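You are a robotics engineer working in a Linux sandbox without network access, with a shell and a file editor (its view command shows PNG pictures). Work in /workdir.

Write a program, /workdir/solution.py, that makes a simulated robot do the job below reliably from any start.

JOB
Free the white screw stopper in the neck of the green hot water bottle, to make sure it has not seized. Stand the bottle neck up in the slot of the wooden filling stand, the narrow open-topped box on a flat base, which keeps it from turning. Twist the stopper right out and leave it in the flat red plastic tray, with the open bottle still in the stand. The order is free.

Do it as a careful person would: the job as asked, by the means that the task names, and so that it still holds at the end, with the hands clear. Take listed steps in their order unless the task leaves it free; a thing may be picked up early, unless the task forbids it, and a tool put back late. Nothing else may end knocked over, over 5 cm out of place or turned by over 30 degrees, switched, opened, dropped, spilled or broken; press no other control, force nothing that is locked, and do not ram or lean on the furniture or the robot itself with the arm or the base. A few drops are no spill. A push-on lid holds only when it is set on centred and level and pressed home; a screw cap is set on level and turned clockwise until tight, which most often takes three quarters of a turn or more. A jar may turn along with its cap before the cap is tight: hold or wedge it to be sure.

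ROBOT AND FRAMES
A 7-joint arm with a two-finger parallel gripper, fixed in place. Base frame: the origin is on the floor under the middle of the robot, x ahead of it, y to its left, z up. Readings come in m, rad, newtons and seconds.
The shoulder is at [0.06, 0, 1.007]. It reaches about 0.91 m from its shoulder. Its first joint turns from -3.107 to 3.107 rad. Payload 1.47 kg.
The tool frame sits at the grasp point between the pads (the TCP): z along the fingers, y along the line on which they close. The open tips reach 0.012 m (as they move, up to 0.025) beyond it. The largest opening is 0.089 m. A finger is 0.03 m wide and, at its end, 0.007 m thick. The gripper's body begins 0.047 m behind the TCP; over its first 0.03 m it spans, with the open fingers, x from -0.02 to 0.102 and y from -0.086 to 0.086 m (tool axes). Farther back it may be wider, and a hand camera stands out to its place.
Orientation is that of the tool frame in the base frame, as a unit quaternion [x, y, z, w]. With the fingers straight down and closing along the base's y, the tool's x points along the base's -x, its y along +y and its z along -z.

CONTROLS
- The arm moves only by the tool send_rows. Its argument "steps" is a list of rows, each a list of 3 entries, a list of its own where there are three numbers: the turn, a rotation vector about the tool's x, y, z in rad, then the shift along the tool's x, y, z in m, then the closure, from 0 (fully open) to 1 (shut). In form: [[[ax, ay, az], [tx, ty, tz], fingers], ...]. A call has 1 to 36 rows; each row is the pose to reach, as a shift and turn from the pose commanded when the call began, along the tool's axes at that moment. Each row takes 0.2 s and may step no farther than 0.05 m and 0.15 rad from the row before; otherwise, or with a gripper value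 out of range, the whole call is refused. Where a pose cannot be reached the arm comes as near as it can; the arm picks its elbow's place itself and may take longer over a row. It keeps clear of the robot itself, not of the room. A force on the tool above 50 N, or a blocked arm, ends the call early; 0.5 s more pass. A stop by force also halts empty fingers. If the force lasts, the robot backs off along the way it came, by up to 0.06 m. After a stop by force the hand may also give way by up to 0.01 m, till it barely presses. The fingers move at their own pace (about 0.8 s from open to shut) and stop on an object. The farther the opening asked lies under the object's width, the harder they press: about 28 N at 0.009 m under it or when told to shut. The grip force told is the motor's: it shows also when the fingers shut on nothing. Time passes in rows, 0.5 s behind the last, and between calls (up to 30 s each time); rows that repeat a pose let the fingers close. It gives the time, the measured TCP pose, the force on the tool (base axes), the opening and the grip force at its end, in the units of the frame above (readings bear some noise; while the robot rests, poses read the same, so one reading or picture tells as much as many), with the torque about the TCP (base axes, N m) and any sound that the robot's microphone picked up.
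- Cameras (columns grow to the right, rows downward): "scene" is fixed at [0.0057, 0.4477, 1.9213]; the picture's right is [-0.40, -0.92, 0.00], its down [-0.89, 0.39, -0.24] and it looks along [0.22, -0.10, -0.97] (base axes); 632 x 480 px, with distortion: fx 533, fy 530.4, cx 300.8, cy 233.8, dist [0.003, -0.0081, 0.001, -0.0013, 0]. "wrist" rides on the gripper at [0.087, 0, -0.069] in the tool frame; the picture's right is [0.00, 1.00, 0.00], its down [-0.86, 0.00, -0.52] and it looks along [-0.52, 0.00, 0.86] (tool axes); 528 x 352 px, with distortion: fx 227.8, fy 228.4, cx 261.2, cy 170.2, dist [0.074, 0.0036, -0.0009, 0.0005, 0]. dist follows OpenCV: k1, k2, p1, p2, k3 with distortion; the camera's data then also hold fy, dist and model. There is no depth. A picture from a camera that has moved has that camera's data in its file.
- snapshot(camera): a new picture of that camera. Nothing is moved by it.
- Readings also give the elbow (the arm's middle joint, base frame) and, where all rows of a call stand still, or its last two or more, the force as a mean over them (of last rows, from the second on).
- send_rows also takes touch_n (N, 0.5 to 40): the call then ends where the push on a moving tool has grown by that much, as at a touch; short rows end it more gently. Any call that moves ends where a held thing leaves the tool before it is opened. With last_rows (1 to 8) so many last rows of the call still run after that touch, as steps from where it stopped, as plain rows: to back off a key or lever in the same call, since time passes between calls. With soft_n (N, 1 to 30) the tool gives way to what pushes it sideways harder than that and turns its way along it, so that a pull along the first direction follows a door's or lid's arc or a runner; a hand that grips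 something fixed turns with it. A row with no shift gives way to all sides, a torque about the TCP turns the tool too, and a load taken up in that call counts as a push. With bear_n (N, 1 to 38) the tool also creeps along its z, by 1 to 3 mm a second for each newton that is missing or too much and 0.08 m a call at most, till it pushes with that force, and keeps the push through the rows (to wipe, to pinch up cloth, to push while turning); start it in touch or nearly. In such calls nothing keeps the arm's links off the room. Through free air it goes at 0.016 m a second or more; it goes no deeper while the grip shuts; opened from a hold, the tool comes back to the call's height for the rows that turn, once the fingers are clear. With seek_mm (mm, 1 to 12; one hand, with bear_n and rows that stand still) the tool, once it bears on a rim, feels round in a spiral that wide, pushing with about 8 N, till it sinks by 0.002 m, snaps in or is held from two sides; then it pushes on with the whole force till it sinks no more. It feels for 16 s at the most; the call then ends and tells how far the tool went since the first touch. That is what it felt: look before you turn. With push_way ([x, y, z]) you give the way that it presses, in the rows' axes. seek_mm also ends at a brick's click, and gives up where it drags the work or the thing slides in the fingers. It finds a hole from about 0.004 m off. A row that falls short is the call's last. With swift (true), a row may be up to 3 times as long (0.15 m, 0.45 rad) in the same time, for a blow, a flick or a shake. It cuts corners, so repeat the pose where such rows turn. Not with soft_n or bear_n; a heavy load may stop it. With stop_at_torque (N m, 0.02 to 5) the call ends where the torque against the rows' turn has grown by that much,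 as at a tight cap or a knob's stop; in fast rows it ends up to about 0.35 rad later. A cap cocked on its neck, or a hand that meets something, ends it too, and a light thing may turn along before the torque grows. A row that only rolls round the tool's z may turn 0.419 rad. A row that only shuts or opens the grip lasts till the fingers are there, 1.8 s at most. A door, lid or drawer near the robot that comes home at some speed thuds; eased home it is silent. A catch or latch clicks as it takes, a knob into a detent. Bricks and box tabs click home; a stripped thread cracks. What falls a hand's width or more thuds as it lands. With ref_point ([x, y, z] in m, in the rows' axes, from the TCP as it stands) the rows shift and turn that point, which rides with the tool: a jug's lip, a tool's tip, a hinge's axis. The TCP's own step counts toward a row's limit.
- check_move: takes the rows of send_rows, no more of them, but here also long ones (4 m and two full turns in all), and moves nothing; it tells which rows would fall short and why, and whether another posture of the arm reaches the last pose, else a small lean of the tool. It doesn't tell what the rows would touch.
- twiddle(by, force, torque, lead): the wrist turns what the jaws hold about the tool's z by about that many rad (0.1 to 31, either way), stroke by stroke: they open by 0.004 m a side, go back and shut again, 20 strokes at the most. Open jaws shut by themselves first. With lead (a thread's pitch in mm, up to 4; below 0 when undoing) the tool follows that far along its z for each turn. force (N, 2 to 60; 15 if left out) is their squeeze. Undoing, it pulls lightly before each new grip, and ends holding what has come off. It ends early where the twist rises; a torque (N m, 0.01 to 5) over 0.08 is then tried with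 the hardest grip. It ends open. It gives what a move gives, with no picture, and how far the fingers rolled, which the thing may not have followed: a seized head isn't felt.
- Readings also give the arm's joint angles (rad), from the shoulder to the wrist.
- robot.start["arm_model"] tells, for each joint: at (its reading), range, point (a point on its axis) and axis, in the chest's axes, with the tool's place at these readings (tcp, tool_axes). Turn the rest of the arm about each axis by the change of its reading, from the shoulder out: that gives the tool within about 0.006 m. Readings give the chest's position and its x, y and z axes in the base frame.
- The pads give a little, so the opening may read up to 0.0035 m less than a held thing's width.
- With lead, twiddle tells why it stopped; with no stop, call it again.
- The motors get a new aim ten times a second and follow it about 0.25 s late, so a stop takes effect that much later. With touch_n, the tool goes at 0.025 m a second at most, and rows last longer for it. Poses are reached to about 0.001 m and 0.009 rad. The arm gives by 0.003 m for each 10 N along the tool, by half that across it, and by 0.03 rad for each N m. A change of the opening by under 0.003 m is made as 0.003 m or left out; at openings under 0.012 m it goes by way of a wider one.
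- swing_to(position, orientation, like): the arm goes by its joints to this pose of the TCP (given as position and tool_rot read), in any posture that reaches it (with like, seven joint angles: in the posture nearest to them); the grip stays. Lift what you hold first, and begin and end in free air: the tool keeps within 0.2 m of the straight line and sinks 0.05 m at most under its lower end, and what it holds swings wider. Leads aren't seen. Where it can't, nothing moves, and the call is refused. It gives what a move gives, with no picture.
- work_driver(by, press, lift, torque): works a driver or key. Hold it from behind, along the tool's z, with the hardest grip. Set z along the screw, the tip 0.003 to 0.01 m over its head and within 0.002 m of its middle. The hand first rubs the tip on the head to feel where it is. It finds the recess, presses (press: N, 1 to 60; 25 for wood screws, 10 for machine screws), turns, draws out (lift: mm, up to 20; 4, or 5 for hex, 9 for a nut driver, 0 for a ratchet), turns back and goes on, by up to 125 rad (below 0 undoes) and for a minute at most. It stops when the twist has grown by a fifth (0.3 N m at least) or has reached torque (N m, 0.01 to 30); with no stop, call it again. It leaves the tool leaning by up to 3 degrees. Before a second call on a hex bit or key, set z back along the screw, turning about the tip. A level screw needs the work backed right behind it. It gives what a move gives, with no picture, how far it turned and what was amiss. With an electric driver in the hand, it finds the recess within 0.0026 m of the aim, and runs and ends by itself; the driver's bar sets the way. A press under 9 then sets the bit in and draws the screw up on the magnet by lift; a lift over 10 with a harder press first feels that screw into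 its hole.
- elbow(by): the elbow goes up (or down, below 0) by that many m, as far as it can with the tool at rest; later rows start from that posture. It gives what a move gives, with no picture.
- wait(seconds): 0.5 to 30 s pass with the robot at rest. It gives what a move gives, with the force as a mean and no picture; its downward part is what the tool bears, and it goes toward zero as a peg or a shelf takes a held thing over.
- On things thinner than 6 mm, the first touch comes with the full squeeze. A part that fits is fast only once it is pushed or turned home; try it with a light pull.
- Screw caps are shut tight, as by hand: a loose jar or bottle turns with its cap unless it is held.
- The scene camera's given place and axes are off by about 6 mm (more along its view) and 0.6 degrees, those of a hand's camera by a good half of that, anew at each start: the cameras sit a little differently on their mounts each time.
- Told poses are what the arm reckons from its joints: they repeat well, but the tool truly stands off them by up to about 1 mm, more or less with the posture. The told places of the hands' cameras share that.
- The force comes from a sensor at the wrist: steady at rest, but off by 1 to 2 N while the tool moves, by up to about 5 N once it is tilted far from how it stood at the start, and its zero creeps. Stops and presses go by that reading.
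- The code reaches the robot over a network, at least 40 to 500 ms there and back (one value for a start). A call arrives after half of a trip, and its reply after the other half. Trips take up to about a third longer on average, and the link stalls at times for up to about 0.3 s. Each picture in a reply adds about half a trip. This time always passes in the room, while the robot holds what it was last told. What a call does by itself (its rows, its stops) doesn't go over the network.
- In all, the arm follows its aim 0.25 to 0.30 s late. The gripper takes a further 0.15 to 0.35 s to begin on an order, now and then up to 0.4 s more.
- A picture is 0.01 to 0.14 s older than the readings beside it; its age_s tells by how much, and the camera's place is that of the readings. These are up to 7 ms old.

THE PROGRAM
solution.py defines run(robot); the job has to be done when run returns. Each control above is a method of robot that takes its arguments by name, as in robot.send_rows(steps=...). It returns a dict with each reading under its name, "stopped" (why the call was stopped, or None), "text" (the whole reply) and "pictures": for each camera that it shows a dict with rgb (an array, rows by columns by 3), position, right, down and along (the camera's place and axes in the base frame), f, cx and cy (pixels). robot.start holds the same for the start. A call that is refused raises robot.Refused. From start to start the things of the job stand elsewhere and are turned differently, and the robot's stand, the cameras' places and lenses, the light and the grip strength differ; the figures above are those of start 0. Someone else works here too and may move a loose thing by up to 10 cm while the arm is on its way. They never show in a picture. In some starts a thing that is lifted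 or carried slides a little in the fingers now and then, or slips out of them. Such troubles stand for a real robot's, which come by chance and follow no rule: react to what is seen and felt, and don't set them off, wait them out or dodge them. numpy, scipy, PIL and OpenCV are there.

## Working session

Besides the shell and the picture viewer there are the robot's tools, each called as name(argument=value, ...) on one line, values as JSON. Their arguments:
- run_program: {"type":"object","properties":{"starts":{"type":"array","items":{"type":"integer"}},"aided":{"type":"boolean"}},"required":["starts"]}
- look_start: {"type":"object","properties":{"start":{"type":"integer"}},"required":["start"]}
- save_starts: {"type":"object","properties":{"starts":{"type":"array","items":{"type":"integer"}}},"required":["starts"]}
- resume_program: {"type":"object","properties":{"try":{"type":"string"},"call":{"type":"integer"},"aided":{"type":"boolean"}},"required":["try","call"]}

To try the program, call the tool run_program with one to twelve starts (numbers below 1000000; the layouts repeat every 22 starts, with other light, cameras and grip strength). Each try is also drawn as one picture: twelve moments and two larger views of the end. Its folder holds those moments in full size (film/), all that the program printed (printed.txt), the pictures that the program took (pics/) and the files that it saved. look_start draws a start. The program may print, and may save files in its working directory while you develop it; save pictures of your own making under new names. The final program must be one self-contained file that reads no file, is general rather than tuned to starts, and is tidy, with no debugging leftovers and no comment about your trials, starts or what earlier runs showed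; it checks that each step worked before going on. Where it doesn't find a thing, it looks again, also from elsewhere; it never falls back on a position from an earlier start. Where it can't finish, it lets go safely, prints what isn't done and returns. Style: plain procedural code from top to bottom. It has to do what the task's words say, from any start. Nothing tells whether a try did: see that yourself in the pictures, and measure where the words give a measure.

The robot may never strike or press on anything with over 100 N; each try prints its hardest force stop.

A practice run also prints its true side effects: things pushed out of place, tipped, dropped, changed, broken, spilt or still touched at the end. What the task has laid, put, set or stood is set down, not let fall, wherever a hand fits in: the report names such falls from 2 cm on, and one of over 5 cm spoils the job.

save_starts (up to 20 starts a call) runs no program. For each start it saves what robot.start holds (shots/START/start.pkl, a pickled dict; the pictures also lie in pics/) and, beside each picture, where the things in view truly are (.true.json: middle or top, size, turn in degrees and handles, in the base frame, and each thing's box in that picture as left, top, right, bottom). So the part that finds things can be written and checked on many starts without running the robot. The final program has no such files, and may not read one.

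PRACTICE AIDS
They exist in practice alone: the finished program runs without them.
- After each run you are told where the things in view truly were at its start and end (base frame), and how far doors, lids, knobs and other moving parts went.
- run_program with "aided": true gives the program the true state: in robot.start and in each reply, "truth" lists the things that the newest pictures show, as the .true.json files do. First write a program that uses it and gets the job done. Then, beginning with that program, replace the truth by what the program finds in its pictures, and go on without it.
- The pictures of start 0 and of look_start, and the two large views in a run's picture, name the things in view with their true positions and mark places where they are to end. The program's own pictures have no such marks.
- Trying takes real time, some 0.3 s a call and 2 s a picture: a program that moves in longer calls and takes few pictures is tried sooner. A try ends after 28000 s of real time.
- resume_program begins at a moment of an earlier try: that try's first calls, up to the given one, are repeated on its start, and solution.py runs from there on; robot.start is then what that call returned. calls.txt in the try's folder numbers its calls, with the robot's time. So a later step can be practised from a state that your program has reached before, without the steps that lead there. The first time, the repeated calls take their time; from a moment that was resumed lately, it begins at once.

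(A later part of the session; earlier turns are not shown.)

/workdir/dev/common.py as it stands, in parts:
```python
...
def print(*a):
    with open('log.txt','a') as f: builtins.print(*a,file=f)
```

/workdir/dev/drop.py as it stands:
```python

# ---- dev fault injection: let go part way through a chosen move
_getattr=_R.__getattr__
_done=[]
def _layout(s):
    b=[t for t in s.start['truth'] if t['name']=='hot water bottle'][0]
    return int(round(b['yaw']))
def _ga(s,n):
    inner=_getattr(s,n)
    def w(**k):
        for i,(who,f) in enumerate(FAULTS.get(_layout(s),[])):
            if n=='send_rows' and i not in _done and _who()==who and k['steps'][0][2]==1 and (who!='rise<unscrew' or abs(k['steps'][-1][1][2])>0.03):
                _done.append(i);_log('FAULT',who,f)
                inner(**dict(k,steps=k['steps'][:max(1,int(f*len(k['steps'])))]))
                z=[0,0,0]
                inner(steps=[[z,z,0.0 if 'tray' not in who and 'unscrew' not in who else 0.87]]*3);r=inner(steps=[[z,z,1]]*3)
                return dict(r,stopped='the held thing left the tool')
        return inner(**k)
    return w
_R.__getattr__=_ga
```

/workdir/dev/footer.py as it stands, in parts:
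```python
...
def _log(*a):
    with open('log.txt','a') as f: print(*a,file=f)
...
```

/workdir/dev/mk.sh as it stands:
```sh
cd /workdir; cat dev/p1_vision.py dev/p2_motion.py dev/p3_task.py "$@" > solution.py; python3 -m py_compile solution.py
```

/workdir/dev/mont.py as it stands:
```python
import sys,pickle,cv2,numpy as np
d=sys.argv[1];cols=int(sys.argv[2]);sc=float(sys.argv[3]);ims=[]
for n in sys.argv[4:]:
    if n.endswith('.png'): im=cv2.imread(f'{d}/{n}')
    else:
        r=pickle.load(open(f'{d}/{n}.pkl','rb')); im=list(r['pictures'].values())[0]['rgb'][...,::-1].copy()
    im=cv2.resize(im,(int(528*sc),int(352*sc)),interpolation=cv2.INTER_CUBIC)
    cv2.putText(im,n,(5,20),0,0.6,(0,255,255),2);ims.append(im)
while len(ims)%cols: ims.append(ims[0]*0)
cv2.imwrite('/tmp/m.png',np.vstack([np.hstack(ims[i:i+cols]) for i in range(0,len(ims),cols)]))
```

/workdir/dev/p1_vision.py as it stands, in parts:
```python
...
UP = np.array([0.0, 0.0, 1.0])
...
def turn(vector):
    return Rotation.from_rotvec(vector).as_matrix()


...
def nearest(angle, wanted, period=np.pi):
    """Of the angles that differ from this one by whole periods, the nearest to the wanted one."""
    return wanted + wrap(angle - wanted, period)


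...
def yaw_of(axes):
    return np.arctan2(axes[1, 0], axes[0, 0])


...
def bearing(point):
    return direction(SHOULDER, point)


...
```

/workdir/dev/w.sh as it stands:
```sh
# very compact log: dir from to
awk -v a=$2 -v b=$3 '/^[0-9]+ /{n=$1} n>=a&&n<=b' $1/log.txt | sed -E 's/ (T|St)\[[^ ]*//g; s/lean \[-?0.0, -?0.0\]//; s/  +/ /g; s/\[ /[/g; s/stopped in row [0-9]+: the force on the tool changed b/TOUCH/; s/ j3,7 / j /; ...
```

```bash
cd /workdir && python3 - <<'E'
import glob,re,numpy as np
o=[]
for d in sorted(glob.glob('runs/01[0456]_*')):
    J=np.array([[float(a),float(b)] for a,b in re.findall(r'j3,7 (\S+) (\S+)',open(d+'/log.txt').read())])
    o.append('%s %.1f..%.1f'%(d[-2:],J[:,0].min(),J[:,0].max()))
print(' | '.join(o))
E
sh dev/w.sh runs/016_start44 14 18 110; ls runs/016_start44/film; python3 dev/mont.py runs/016_start44/film 3 0.9 $(ls runs/016_start44/film | sed -n 4,6p)
```

```text
12 -0.7..0.8 | 13 -0.5..0.9 | 14 -0.5..1.0 | 15 -0.9..0.7 | 16 -0.7..0.5 | 17 -0.4..0.6 | 18 -0.5..0.5 | 19 -1.5..0.2 | 22 -1.4..0.4 | 23 -0.6..0.4 | 24 -0.4..0.4 | 25 -0.5..0.4 | 26 -0.8..0.3 | 27 -0.9..0.7 | 28 -0.8..0.4 | 29 -0.6..0.5 | 30 -0.3..0.9 | 31 -0.3..0.9 | 32 -0.5..0.4 | 33 -0.6..0.4 | 34 -0.7..0.9 | 35 -0.5..0.9 | 36 -0.5..1.0 | 37 -0.7..0.8 | 44 -0.0..0.2 | 45 -0.4..0.4 | 46 -0.0..0.2 | 47 -0.5..0.4 | 48 -0.8..0.4 | 49 -0.8..0.8 | 50 -0.1..0.1 | 51 -0.1..0.1 | 52 -0.0..0.4 | 53 -0.1..0.1 | 44 -1.7..0.3

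14 travel<take_neck [81.2 561 1000] w 0.0889 j -0.087 -0.527 B[82,564,878]y-88t0 S[82,564,1011]y-88t0
15 fingers<take [80.9 561 1000] w 0.0536 j -0.079 -0.494 B[81,564,878]y-88t0 S[80,564,1011]y-88t0
16 rise_to<carry_bottle [80.5 561 1174] w 0.0536 j -0.014 -0.162 B[81,564,1052]y-88t1 S[80,564,1185]y-88t1
17 travel<recheck_stand [174 556 1175] w 0.0536 j 0.339 1.004 B[177,558,1053]y-135t0 S[176,558,1186]y-135t0
18 snap wrist recheck_stand<carry_bottle B[177,558,1052]y-135t0 S[176,558,1186]y-135t0 sSTA0.59 fit STAND 1 1.

00_0s.png
01_1s.png
02_14s.png
03_21s.png
04_34s.png
05_47s.png
06_67s.png
07_81s.png
08_94s.png
09_109s.png
10_129s.png
11_144s.png
```

View /tmp/m.png

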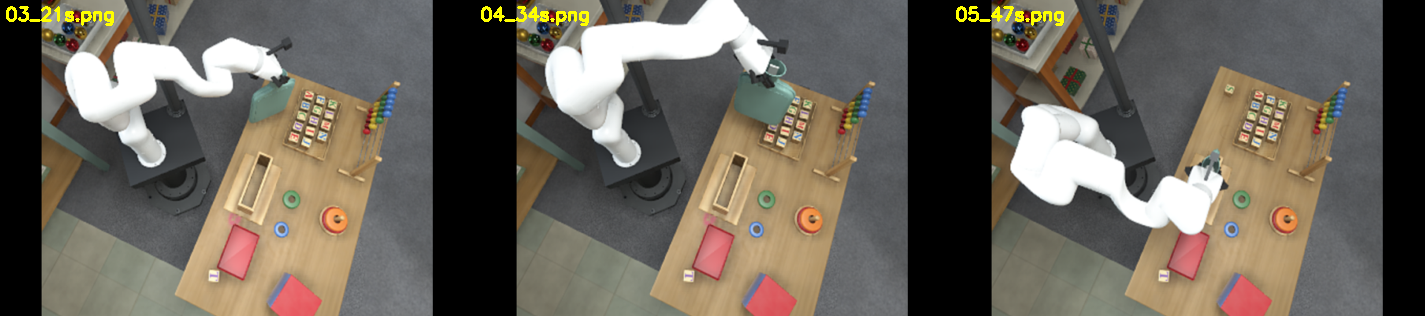

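```bash
cd /workdir && cat > dev/belief.py <<'E'

# ---- dev: false beliefs stand in for moved things
_used=[]
def _bend(name):
    f=globals()[name]
    def w(arm,*a):
        r=f(arm,*a)
        for i,(who,d,yaw) in enumerate(BELIEF.get(_layout(arm['robot']),[])):
            if who==name and i not in _used:
                _used.append(i);_log('BELIEF',who,d,yaw)
                return r[0]+turn(-np.pi/4*UP)@np.r_[d,0],turn(UP*yaw)@r[1]
        return r
    globals()[name]=w
for _k in('find_stand','recheck_stand','find_tray','find_bottle'): _bend(_k)
_nh=neck_heading;_wide=[]
def neck_heading(b):
    return nearest(yaw_of(b[1])+np.pi/2,bearing(b[0])) if _wide else _nh(b)
_run1=_run
def _run(robot):
    if _layout(robot) in WIDE: _wide.append(1)
    _run1(robot)
E
cat > dev/f2.py <<'E'
FAULTS={-88:[('rise_to<carry_bottle',0.4),('travel<set_in_tray',0.2)],137:[('travel<set_in_tray',0.3)],121:[('travel<set_in_tray',0.45)],168:[('travel<set_in_tray',0.6)],113:[('travel<set_in_tray',0.38)],90:[('rise_to<unscrew',1.0)]}
BELIEF={137:[('find_stand',(0.03,0.08),0.35)],121:[('recheck_stand',(0.03,0.0),0)],168:[('find_tray',(0.07,0.07),0.3),('find_bottle',(0.05,0.08),0.5)],90:[('find_stand',(-0.09,-0.03),-0.3)],
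 -76:[('recheck_stand',(0.0,0.065),0)],87:[('recheck_stand',(0.0,0.03),0),('find_tray',(0.0,-0.1),0)]}
WIDE=[113]
E
sh dev/mk.sh dev/footer.py dev/drop.py dev/belief.py dev/f2.py
```

```text
(no output)
```

run_program(starts=[44,45,46,47,48,49,50,51], aided=true)

```text
start 44: the program ran to its end; ended at 69 s after 39 calls; force stops 0; side effects: hottie on the floor; hottie/cap on the floor; picture: runs/017_start44/film.png
truly, at the start (base frame, m): hot water bottle middle [0.082, 0.564, 0.878], turned -88.0 degrees; filling stand slot top [0.368, 0.368, 0.738], turned -45.0 degrees; hot water bottle stopper middle [0.082, 0.564, 1.011], turned -88.0 degrees; finished plaques tray middle [0.574, 0.212, 0.73], turned -45.0 degrees
truly, at the end (base frame, m): hot water bottle middle [0.258, 0.298, 0.041], turned -79.0 degrees; filling stand slot top [0.368, 0.368, 0.738], turned -45.0 degrees; finished plaques tray middle [0.574, 0.212, 0.73], turned -45.0 degrees
Stopped, as no standing bottle was found. Not done: standing the bottle in the slot; twisting the stopper out and leaving it in the tray; seeing that the open bottle is still in the stand.

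start 45: the program ran to its end; ended at 272 s after 117 calls; force stops 0; side effects: hottie/cap was dropped, not set down; hot water bottle stopper was let fall 9 cm into its place; picture: runs/017_start45/film.png
truly, at the start (base frame, m): hot water bottle middle [0.158, 0.587, 0.878], turned 137.0 degrees; filling stand slot top [0.403, 0.403, 0.738], turned -45.0 degrees; hot water bottle stopper middle [0.158, 0.587, 1.011], turned 137.0 degrees; finished plaques tray middle [0.609, 0.247, 0.73], turned -45.0 degrees
truly, at the end (base frame, m): hot water bottle middle [0.408, 0.404, 0.896], turned 136.0 degrees; hot water bottle stopper middle [0.466, 0.356, 1.017], turned 129.0 degrees; finished plaques tray middle [0.609, 0.247, 0.73], turned -45.0 degrees
truly, parts that move: pop-up box lid turns from 0 (shut) to 100 (open) degrees: 0.2 at the start, 0.2 to 0.2 on the way, 0.2 at the end; pop-up box crank turns from 0 (shut) to 360 (open) degrees: 0.5 at the start, 0.5 to 0.5 on the way, 0.5 at the end
Stopped, as the stopper was lost and could not be picked up again. Not done: twisting the stopper out and leaving it in the tray; seeing that the open bottle is still in the stand.

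start 46: the program ran to its end; ended at 328 s after 149 calls; force stops 0; side effects: hottie/cap on the floor; hottie/cap was dropped, not set down; picture: runs/017_start46/film.png
truly, at the start (base frame, m): hot water bottle middle [0.16, 0.62, 0.878], turned 121.0 degrees; filling stand slot top [0.368, 0.439, 0.738], turned -45.0 degrees; hot water bottle stopper middle [0.16, 0.62, 1.011], turned 121.0 degrees; finished plaques tray middle [0.573, 0.282, 0.73], turned -45.0 degrees
truly, at the end (base frame, m): hot water bottle middle [0.369, 0.438, 0.896], turned 138.0 degrees; hot water bottle stopper middle [0.32, -0.306, 0.015], turned 25.0 degrees; finished plaques tray middle [0.573, 0.282, 0.73], turned -45.0 degrees
truly, parts that move: pop-up box lid turns from 0 (shut) to 100 (open) degrees: 0.2 at the start, 0.2 to 0.2 on the way, 0.2 at the end; pop-up box crank turns from 0 (shut) to 360 (open) degrees: 0.5 at the start, 0.5 to 0.5 on the way, 0.5 at the end
Stopped, as the stopper was lost and could not be picked up again. Not done: twisting the stopper out and leaving it in the tray; seeing that the open bottle is still in the stand.

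start 47: the program ran to its end; ended at 206 s after 106 calls; force stops 0; side effects: none; picture: runs/017_start47/film.png
truly, at the start (base frame, m): hot water bottle middle [0.127, 0.559, 0.878], turned 168.0 degrees; hot water bottle stopper middle [0.127, 0.559, 1.011], turned 168.0 degrees; finished plaques tray middle [0.573, 0.282, 0.73], turned -45.0 degrees
truly, at the end (base frame, m): hot water bottle middle [0.366, 0.44, 0.896], turned -42.0 degrees; hot water bottle stopper middle [0.572, 0.284, 0.753], turned -37.0 degrees; finished plaques tray middle [0.574, 0.283, 0.73], turned -45.0 degrees
truly, parts that move: pop-up box lid turns from 0 (shut) to 100 (open) degrees: 0.2 at the start, 0.2 to 0.2 on the way, 0.2 at the end; pop-up box crank turns from 0 (shut) to 360 (open) degrees: 0.5 at the start, 0.5 to 0.5 on the way, 0.5 at the end
Done: the open bottle stands in the slot and the stopper is in the tray.

start 48: the program ran to its end; ended at 201 s after 100 calls; force stops 0; side effects: none; picture: runs/017_start48/film.png
truly, at the start (base frame, m): hot water bottle middle [0.084, 0.606, 0.878], turned 113.0 degrees; hot water bottle stopper middle [0.084, 0.606, 1.011], turned 113.0 degrees; finished plaques tray middle [0.503, 0.282, 0.73], turned -45.0 degrees
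truly, at the end (base frame, m): hot water bottle middle [0.296, 0.434, 0.896], turned 136.0 degrees; hot water bottle stopper middle [0.49, 0.29, 0.739], turned 45.0 degrees; finished plaques tray middle [0.503, 0.283, 0.73], turned -45.0 degrees
truly, parts that move: pop-up box lid turns from 0 (shut) to 100 (open) degrees: 0.2 at the start, 0.2 to 0.2 on the way, 0.2 at the end; pop-up box crank turns from 0 (shut) to 360 (open) degrees: 0.5 at the start, 0.5 to 0.5 on the way, 0.5 at the end
Done: the open bottle stands in the slot and the stopper is in the tray.

start 49: the program ran to its end; ended at 198 s after 96 calls; force stops 0; side effects: none; picture: runs/017_start49/film.png
truly, at the start (base frame, m): hot water bottle middle [0.172, 0.465, 0.878], turned 90.0 degrees; filling stand slot top [0.403, 0.333, 0.738], turned -45.0 degrees; hot water bottle stopper middle [0.172, 0.465, 1.011], turned 90.0 degrees; finished plaques tray middle [0.609, 0.176, 0.73], turned -45.0 degrees
truly, at the end (base frame, m): hot water bottle middle [0.399, 0.328, 0.896], turned 158.0 degrees; hot water bottle stopper middle [0.608, 0.176, 0.753], turned 144.0 degrees; finished plaques tray middle [0.609, 0.176, 0.73], turned -45.0 degrees
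truly, parts that move: counting frame blue bead slides from 0 (shut) to 172 (open) mm: 0 at the start, 0 to 0 on the way, 0 at the end; counting frame green bead slides from 0 (shut) to 172 (open) mm: 0 at the start, 0 to 0 on the way, 0 at the end; pop-up box lid turns from 0 (shut) to 100 (open) degrees: 0.2 at the start, 0.2 to 0.2 on the way, 0.2 at the end
Done: the open bottle stands in the slot and the stopper is in the tray.

start 50: the program ran to its end; ended at 162 s after 77 calls; force stops 0; side effects: none; picture: runs/017_start50/film.png
truly, at the start (base frame, m): hot water bottle middle [0.05, 0.605, 0.878], turned -76.0 degrees; filling stand slot top [0.297, 0.438, 0.738], turned -45.0 degrees; hot water bottle stopper middle [0.05, 0.605, 1.011], turned -76.0 degrees; finished plaques tray middle [0.503, 0.282, 0.73], turned -45.0 degrees
truly, at the end (base frame, m): hot water bottle middle [0.341, 0.485, 0.896], turned -36.0 degrees; filling stand slot top [0.297, 0.438, 0.738], turned -45.0 degrees; hot water bottle stopper middle [0.502, 0.282, 0.753], turned 128.0 degrees; finished plaques tray middle [0.503, 0.282, 0.73], turned -45.0 degrees
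truly, parts that move: pop-up box lid turns from 0 (shut) to 100 (open) degrees: 0.2 at the start, 0.2 to 0.2 on the way, 0.2 at the end; pop-up box crank turns from 0 (shut) to 360 (open) degrees: 0.5 at the start, 0.5 to 0.5 on the way, 0.5 at the end
Done: the open bottle stands in the slot and the stopper is in the tray.

start 51: the program ran to its end; ended at 204 s after 122 calls; force stops 0; side effects: none; picture: runs/017_start51/film.png
truly, at the start (base frame, m): hot water bottle middle [0.174, 0.543, 0.878], turned 87.0 degrees; filling stand slot top [0.438, 0.368, 0.738], turned -45.0 degrees; hot water bottle stopper middle [0.174, 0.543, 1.011], turned 87.0 degrees; finished plaques tray middle [0.644, 0.211, 0.73], turned -45.0 degrees
truly, at the end (base frame, m): hot water bottle middle [0.44, 0.367, 0.896], turned 138.0 degrees; hot water bottle stopper middle [0.645, 0.211, 0.753], turned -37.0 degrees; finished plaques tray middle [0.644, 0.211, 0.73], turned -45.0 degrees
truly, parts that move: counting frame blue bead slides from 0 (shut) to 172 (open) mm: 0 at the start, 0 to 0 on the way, 0 at the end; pop-up box lid turns from 0 (shut) to 100 (open) degrees: 0.2 at the start, 0.2 to 0.2 on the way, 0.2 at the end; pop-up box crank turns from 0 (shut) to 360 (open) degrees: 0.5 at the start, 0.5 to 0.5 on the way, 0.5 at the end
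Done: the open bottle stands in the slot and the stopper is in the tray.
```

```bash
cd /workdir && ls dev runs | head -80 && cat dev/p3_task.py
```

```text
dev:
belief.py
common.py
dims.py
drop.py
e1.py
e2.py
e3.py
ed.py
f1.py
f2.py
footer.py
ld.py
log.py
mk.sh
mont.py
o1.py
p1_vision.py
p2_motion.py
p3_old.py
p3_task.py
sm.py
t_depth.py
v.sh
w.sh

runs:
002_start0
003_start3
004_start0
005_start1
005_start10
005_start11
005_start16
005_start2
005_start3
005_start4
005_start5
005_start6
005_start7
005_start8
005_start9
006_start16
006_start3
006_start4
007_start16
007_start3
007_start4
008_start12
008_start13
008_start14
008_start15
008_start16
008_start3
009_start3
010_start12
010_start13
010_start14
010_start15
010_start16
010_start17
010_start18
010_start19
010_start22
010_start23
010_start24
010_start25
011_start3
012_start3
013_start14
014_start26
014_start27
014_start28
014_start29
014_start30
014_start31
014_start32
014_start33
014_start34
014_start35


# ---------------------------------------------------------------- finding things

def survey_pose(arm, swing=0.0):
    """A view of the table from high up and near the robot: (position, heading, tilt)."""
    toward = arm["workplace"] + swing
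    return SHOULDER + 0.36 * level(toward) + 0.26 * UP, toward, 0.7


def places(arm, thing, z, last=None):
    """Yields poses that the thing may have: as it was last seen, then what wider views show at height z."""
    if last is not None:
        yield at_height(last[0], z), last[1]
    for swing in (None, 0.0, -0.6, 0.6, -1.2):
        if swing is not None:
            hover(arm, *survey_pose(arm, swing))
        for camera in ("scene",) if swing is None else ("wrist", "scene"):
            picture = look(arm, camera)
            half = min(0.65, 1.3 * (picture["position"][2] - z))
            pose = sight(arm["eye"], picture, thing, aim_point(picture, z), half)
            if pose is not None:
                yield pose


def measure(arm, thing, centre, half, views):
    """Calibrates the hand camera on several views of a standing thing: its pose in the last one, or None."""
    pictures, poses = [], []
    for view in views:
        hover(arm, *view)
        pictures.append(look(arm))
        poses.append(sight(arm["eye"], pictures[-1], thing, centre, half, UPRIGHT, (0.0, -0.01, 0.01)))
        if poses[-1] is None:
            return None
    pose = (at_height(poses[-1][0], centre[2]), poses[-1][1])
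    share, pose = fit(arm["eye"], thing, pictures, pose, STANDING, guesses=poses)
    return fit(arm["eye"], thing, pictures[-1:], pose, STANDING)[1] if share > GOOD_FIT else None


def slot_heading(stand):
    """The direction of the slot, taken toward the robot's left."""
    return nearest(yaw_of(stand[1]), bearing(stand[0]) + np.pi / 2)


def find_stand(arm):
    for rough in places(arm, STAND, STAND_Z):
        along = slot_heading(rough)
        above = at_height(rough[0], CLEAR_Z) - 0.04 * level(along)
        stand = measure(arm, STAND, rough[0], 0.12, [(above, along - np.pi, 0.3), (above, along, NECK_TILT)])
        if stand is not None:
            return stand
    raise RuntimeError("the filling stand was not found")


def neck_heading(bottle):
    """The heading from which to take the neck: across its narrow side if that is in reach."""
    for quarter in (0, np.pi / 2):
        heading = nearest(yaw_of(bottle[1]) + quarter, bearing(bottle[0]))
        if in_reach(bottle[0] + 0.04 * UP, hand(heading, NECK_TILT)):
            return heading
    raise RuntimeError("the bottle stands out of reach")


def find_bottle(arm, last):
    """The pose of the standing bottle, seen from above with the hand ready to take it."""
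    for rough in places(arm, BOTTLE, TABLE_Z + BOTTLE_HEIGHT, last):
        heading = neck_heading(rough)
        hover(arm, at_height(rough[0], CLEAR_Z) - 0.03 * level(heading), heading, NECK_TILT)
        bottle = sight(arm["eye"], look(arm), BOTTLE, rough[0], 0.12, UPRIGHT, (0.0, 0.009, 0.018))
        if bottle is not None:
            return bottle
    raise RuntimeError("no standing bottle was found")


def find_neck(arm, last, heading):
    """Looks down into the seated bottle: the pose of its mouth, and that of the stopper's tab or None."""
    for rough in places(arm, MOUTH, SEATED_Z, last):
        for quarter in (0, np.pi / 2):
            hover(arm, at_height(rough[0], CLEAR_Z), heading + quarter, 0.0)
            picture = look(arm)
            mouth = sight(arm["eye"], picture, MOUTH, rough[0], 0.04)
            if mouth is not None:
                score, tab = search(picture, arm["eye"]["mount"], STOPPER, mouth[0] + 0.005 * UP, 0.012, 0.0005,
                                    np.radians(np.arange(0, 180, 2)))
                if score > STOPPER["least"]:
                    return mouth, tab
        if mouth is not None:
            return mouth, None
    raise RuntimeError("the bottle is no longer seen in the stand")


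def find_tray(arm):
    tray = next(places(arm, TRAY, TRAY_Z), None)
    require(tray, "the red tray was not found")
    return tray


# ---------------------------------------------------------------- the bottle into the stand

def neck_grip(bottle, heading, above=0.0):
    """(position, heading, tilt) for the grip on the neck, squared to the bottle near this heading."""
    heading = nearest(yaw_of(bottle[1]), heading, np.pi / 2)
    return bottle[0] + (above - NECK_DEPTH) * UP - 0.002 * level(heading), heading, NECK_TILT


def take_neck(arm, bottle):
    """Comes down round the neck, looking again on the way, and closes. True if the bottle is held."""
    heading = heading_of(arm["aim"][1])
    if not travel(arm, *neck_grip(bottle, heading, 0.075)):
        return False
    bottle = sight(arm["eye"], look(arm), BOTTLE, bottle[0], 0.006, UPRIGHT)
    if bottle is None or gap(bottle[0], arm["aim"][0]) > 0.01:
        return False
    if not travel(arm, *neck_grip(bottle, heading), step=0.01, rest=1, touch_n=TOUCH):
        return False
    bottle = sight(arm["eye"], look(arm, past_fingers=True), BOTTLE, bottle[0], 0.012, UPRIGHT)
    if bottle is None or not travel(arm, *neck_grip(bottle, heading)):
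        return False
    arm["held"] = relative(bottle, arm["aim"])
    return take(arm, 0.04, 0.08)


def held_bottle(arm, stand):
    """Notes how the bottle now sits in the hand. Gives its foot and axes in the stand's frame, or None."""
    if not holds(arm):
        return None
    picture = look(arm, past_fingers=True)
    tool = tool_pose(picture)
    centre, axes = placed(arm["held"][0], tool), tool[1] @ arm["held"][1]
    fits = [fit(arm["eye"], BOTTLE, [picture], (centre, axes), LOOSE, 5)]
    if fits[0][0] < 0.88:
        yaws = yaw_of(axes) + np.radians(np.arange(-12, 13, 4))
        matches = [search(picture, arm["eye"]["mount"], BOTTLE, centre + z * UP, 0.035, 0.0007, yaws)
                   for z in np.linspace(-0.016, 0.016, 9)]
        fits += [fit(arm["eye"], BOTTLE, [picture], guess, LOOSE, 8) for _, guess in ranked(matches)[:2]]
    share, pose = ranked(fits)[0]
    if share < GOOD_FIT:
        return None
    arm["held"] = relative(pose, tool)
    return relative((placed(-BOTTLE_HEIGHT * UP, pose), pose[1]), stand)


def hold_upright(arm, stand, foot):
    """Holds the bottle upright and along the slot, with its foot at this place in the stand's frame."""
    mouth, in_hand = arm["held"]
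    axes = turn(UP * nearest(yaw_of(stand[1]), yaw_of(arm["aim"][1] @ in_hand))) @ in_hand.T
    glide(arm, placed(foot, stand) + BOTTLE_HEIGHT * UP - axes @ mouth, axes, rest=1, touch_n=2 * TOUCH, **CARRY)


def recheck_stand(arm, stand):
    """Looks past the held bottle, from beside the stand; a stand that was moved is seen from both ends."""
    sightings = []
    for distance in (0.27, -0.27, 0.37, -0.37):
        beside = at_height(stand[0], CARRY_Z) + distance * level(slot_heading(stand))
        if not travel(arm, beside, slot_heading(stand) - np.pi / 2, NECK_TILT, rest=1, **CARRY) or not holds(arm):
            break
        picture = look(arm)
        hide(picture, placed(placed(1.05 * RIM[:, :3], arm["held"]), tool_pose(picture)), arm["eye"]["mount"])
        seen = sight(arm["eye"], picture, STAND, stand[0], 0.12)
        if seen is None:
            continue
        turned = abs(wrap(yaw_of(seen[1]) - yaw_of(stand[1]), np.pi))
        if not sightings and gap(seen[0], stand[0]) < 0.01 and turned < 0.04:
            break
        sightings.append(seen[0])
        stand = (np.mean(sightings, axis=0), seen[1])
        if len(sightings) == 2:
            break
    return stand


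def line_up(arm, stand, offset):
    """Brings the held bottle's foot just over this place in the slot. False if the bottle is lost from view."""
    for tolerance in (0.0, 0.0015, 0.002, 0.003, 0.005):
        bottle = held_bottle(arm, stand)
        if bottle is None:
            return False
        foot, axes = bottle
        if gap(foot, offset) < tolerance and np.abs([axes[1, 0], axes[0, 2], axes[1, 2]]).max() < 0.02:
            break
        hold_upright(arm, stand, [*offset, 0.012])
    return True


def sink(arm, stand, offset):
    """Lowers the lined-up bottle by feel. True if it comes to rest on the slot's floor."""
    height = 0.012
    for _ in range(4):
        touched = not rise(arm, -height - SLOT_DEPTH - 0.01, step=0.01, touch_n=TOUCH)
        bottle = held_bottle(arm, stand)
        if not touched or bottle is None or bottle[0][2] > -0.02:
            return False
        if bottle[0][2] < 0.008 - SLOT_DEPTH:
            return True
        height = bottle[0][2] + 0.003
        hold_upright(arm, stand, [*offset, height])
    return False


def set_in_slot(arm, stand):
    """Carries the bottle over the slot and feels for the way in. True once it stands there."""
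    twist = heading_of(arm["aim"][1]) - yaw_of(arm["aim"][1] @ arm["held"][1])
    heading = nearest(yaw_of(stand[1]) + twist, bearing(stand[0]) + np.pi / 4)
    travel(arm, at_height(stand[0], CARRY_Z), heading, NECK_TILT, rest=1, **CARRY)
    for offset in ((0, 0), (0, 0.004), (0, -0.004), (0.006, 0), (-0.006, 0)):
        if not line_up(arm, stand, offset):
            break
        if sink(arm, stand, offset):
            return True
        rise_to(arm, CARRY_Z, **CARRY)
    return False


def carry_bottle(arm, stand):
    """Takes the held bottle into the slot and lets go there. Gives the stand's pose, as last seen."""
    for _ in range(3):
        if rise_to(arm, CARRY_Z, **CARRY) and holds(arm):
            stand = recheck_stand(arm, stand)
        if not holds(arm) or (arm["aim"][0][2] > CARRY_Z - 0.01 and set_in_slot(arm, stand)):
            fingers(arm, FULL_OPENING)
            return stand
    raise RuntimeError("the bottle would not go into the slot")


def stand_bottle(arm, stand):
    """Handles the bottle until it is seen standing free in the slot. Gives its pose there."""
    bottle = None
    for _ in range(8):
        bottle = find_bottle(arm, bottle)
        if gap(bottle[0], stand[0]) < 0.025 and abs(bottle[0][2] - SEATED_Z) < 0.008:
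            return bottle
        if take_neck(arm, bottle):
            stand = carry_bottle(arm, stand)
            bottle = (arm["aim"][0], turn(UP * yaw_of(arm["aim"][1] @ arm["held"][1])))
    raise RuntimeError("the bottle could not be brought into the slot")


# ---------------------------------------------------------------- the stopper into the tray

def wound_heading(tab):
    """The heading along the tab that leaves the wrist the longest anticlockwise stroke."""
    return nearest(yaw_of(tab[1]), bearing(tab[0]) - 1.2)


def take_tab(arm, mouth, tab):
    """Straddles the tab, slides down it into the narrowing funnel and closes. True if it is held."""
    if not travel(arm, tab[0] + 0.036 * UP, wound_heading(tab), 0.0):
        return False
    if not rise(arm, -0.02, step=0.01, touch_n=TOUCH):
        return False
    fingers(arm, TAB_OPENING)
    glide(arm, mouth[0] - 0.001 * UP, step=0.01, touch_n=TOUCH)
    return take(arm, 0.003, 0.01)


def unscrew(arm, mouth):
    """Turns the stopper, stroke by stroke, until it lifts out. Gives the pose of the bottle's mouth.

    The hand then holds the stopper, unless that was no longer in the neck.
    """
    heading = wound_heading(mouth)
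    for _ in range(10):
        fingers(arm, TAB_ENTRY)
        mouth, tab = find_neck(arm, mouth, heading)
        if tab is None:
            return mouth
        unloaded = upward_force(arm)
        if take_tab(arm, mouth, tab):
            stroke = arm["reply"]["joint angles"][6] - STROKE_END
            rise(arm, THREAD_LEAD * stroke / (2 * np.pi), spin=stroke, swing=0.145, stop_at_torque=1.5)
            # While the thread still holds, a small lift takes up the bottle's weight.
            rise(arm, 0.006, step=0.004)
            if upward_force(arm) < unloaded - BOTTLE_WEIGHT / 2:
                rise(arm, -0.006, step=0.004, touch_n=2 * TOUCH)
            elif rise_to(arm, CLEAR_Z, step=0.015) and holds(arm):
                return mouth
            fingers(arm, TAB_OPENING)
        heading = wound_heading(arm["aim"])
        rise_to(arm, CLEAR_Z, step=0.02)
    raise RuntimeError("the stopper did not come out")


def pick_up_stopper(arm, mouth, tray):
    """Looks for a stopper that fell between the bottle and the tray, and takes it from above."""
    middle = at_height(mouth[0] + tray[0], 2 * TRAY_Z) / 2
    away = direction(mouth[0], tray[0])
    for centre in (middle, tray[0], at_height(mouth[0], TRAY_Z)):
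        pictures = []
        for side in (1, -1):
            above = at_height(centre, CLEAR_Z + 0.04) + side * 0.08 * level(away + np.pi / 2)
            hover(arm, above, away, 0.5)
            fingers(arm, FULL_OPENING)
            pictures.append(look(arm))
        spot = white_spot(arm["eye"], pictures, centre, 0.35, np.arange(0, 0.3, 0.008))
        if spot is None:
            continue
        on_bottle = spot[0][2] > STAND_Z + 0.06
        heading = nearest(away if on_bottle else yaw_of(spot[1]), direction(mouth[0], spot[0]))
        fingers(arm, 0.05)
        hover(arm, at_height(spot[0], CLEAR_Z), heading, 0.0)
        if not glide(arm, spot[0] + (0.03 if on_bottle else 0.005) * UP, step=0.01, touch_n=TOUCH):
            rise(arm, 0.005)
        if take(arm, 0.003, 0.034) and rise(arm, 0.08) and holds(arm):
            return
    raise RuntimeError("the stopper was lost and could not be picked up again")


def set_in_tray(arm, mouth, tray):
    """Sets the held stopper down in the middle of the tray: (the tray's pose, whether it is seen there)."""
    for rough in places(arm, TRAY, TRAY_Z, tray):
        rise_to(arm, CLEAR_Z)
        seen = rough
        for height in (0.38, 0.18):
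            if not holds(arm):
                return rough, False
            travel(arm, seen[0] + height * UP, direction(mouth[0], seen[0]), 0.0, swing=0.145, rest=1)
            seen = sight(arm["eye"], look(arm), TRAY, seen[0], 0.13)
            if seen is None:
                break
        if seen is None or not glide(arm, seen[0] + 0.09 * UP, rest=1) or not holds(arm):
            continue
        if rise(arm, -0.09, step=0.004, touch_n=TOUCH) or arm["aim"][0][2] > TRAY_Z + 0.07 or not holds(arm):
            continue
        fingers(arm, arm["reply"]["width"] + 0.025)
        rise_to(arm, TRAY_Z + 0.18, step=0.02, rest=2)
        picture = look(arm)
        seen = sight(arm["eye"], picture, TRAY, seen[0], 0.13) or seen
        spot = white_spot(arm["eye"], [picture], seen[0], 0.07)
        return seen, spot is not None and (np.abs(relative(spot, seen)[0][:2]) < (0.075, 0.045)).all()
    raise RuntimeError("the stopper could not be set down in the tray")


def move_stopper(arm, bottle, tray):
    """Handles the stopper until it is seen in the tray. Gives the pose of the bottle's mouth."""
    above, heading = at_height(bottle[0], CLEAR_Z), wound_heading(bottle)
    views = [(above, heading + np.pi, 0.0), (above, heading, 0.0)]
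    mouth = measure(arm, MOUTH, at_height(bottle[0], SEATED_Z), 0.03, views) or bottle
    for _ in range(4):
        mouth = unscrew(arm, mouth)
        if not holds(arm):
            pick_up_stopper(arm, mouth, tray)
        tray, arrived = set_in_tray(arm, mouth, tray)
        if arrived:
            return mouth
    raise RuntimeError("the stopper was not seen to arrive in the tray")


# ---------------------------------------------------------------- the job

def withdraw(arm):
    """Puts back what the hand may still hold where it was taken from, and takes the hand away."""
    if holds(arm):
        (position, axes), opening = arm["taken"]
        rise_to(arm, CARRY_Z, **CARRY)
        travel(arm, at_height(position, CARRY_Z), heading_of(axes), np.arccos(min(-axes[2, 2], 1)), **CARRY)
        glide(arm, position - 0.03 * UP, step=0.01, touch_n=TOUCH)
        fingers(arm, opening)
    hover(arm, *survey_pose(arm))


def run(robot):
    arm = dict(robot=robot, reply=robot.start, aim=measured(robot.start), closure=0.0, held=None, taken=None,
               workplace=bearing(aim_point(robot.start["pictures"]["scene"], TABLE_Z)),
               eye=dict(mount=np.zeros(6), certainty=np.diag(CAMERA_DOUBT ** -2.0)))
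    left = ["standing the bottle in the slot", "twisting the stopper out and leaving it in the tray",
            "seeing that the open bottle is still in the stand"]
    try:
        tray = find_tray(arm)
        bottle = stand_bottle(arm, find_stand(arm))
        left.pop(0)
        mouth = move_stopper(arm, bottle, tray)
        left.pop(0)
        require(find_neck(arm, mouth, wound_heading(mouth))[1] is None, "the neck does not look open")
        print("Done: the open bottle stands in the slot and the stopper is in the tray.")
    except (RuntimeError, robot.Refused) as trouble:
        print(f"Stopped, as {trouble}. Not done: {'; '.join(left)}.")
    try:
        withdraw(arm)
    except (RuntimeError, robot.Refused) as trouble:
        print(f"The hand is not clear, as {trouble}.")
```

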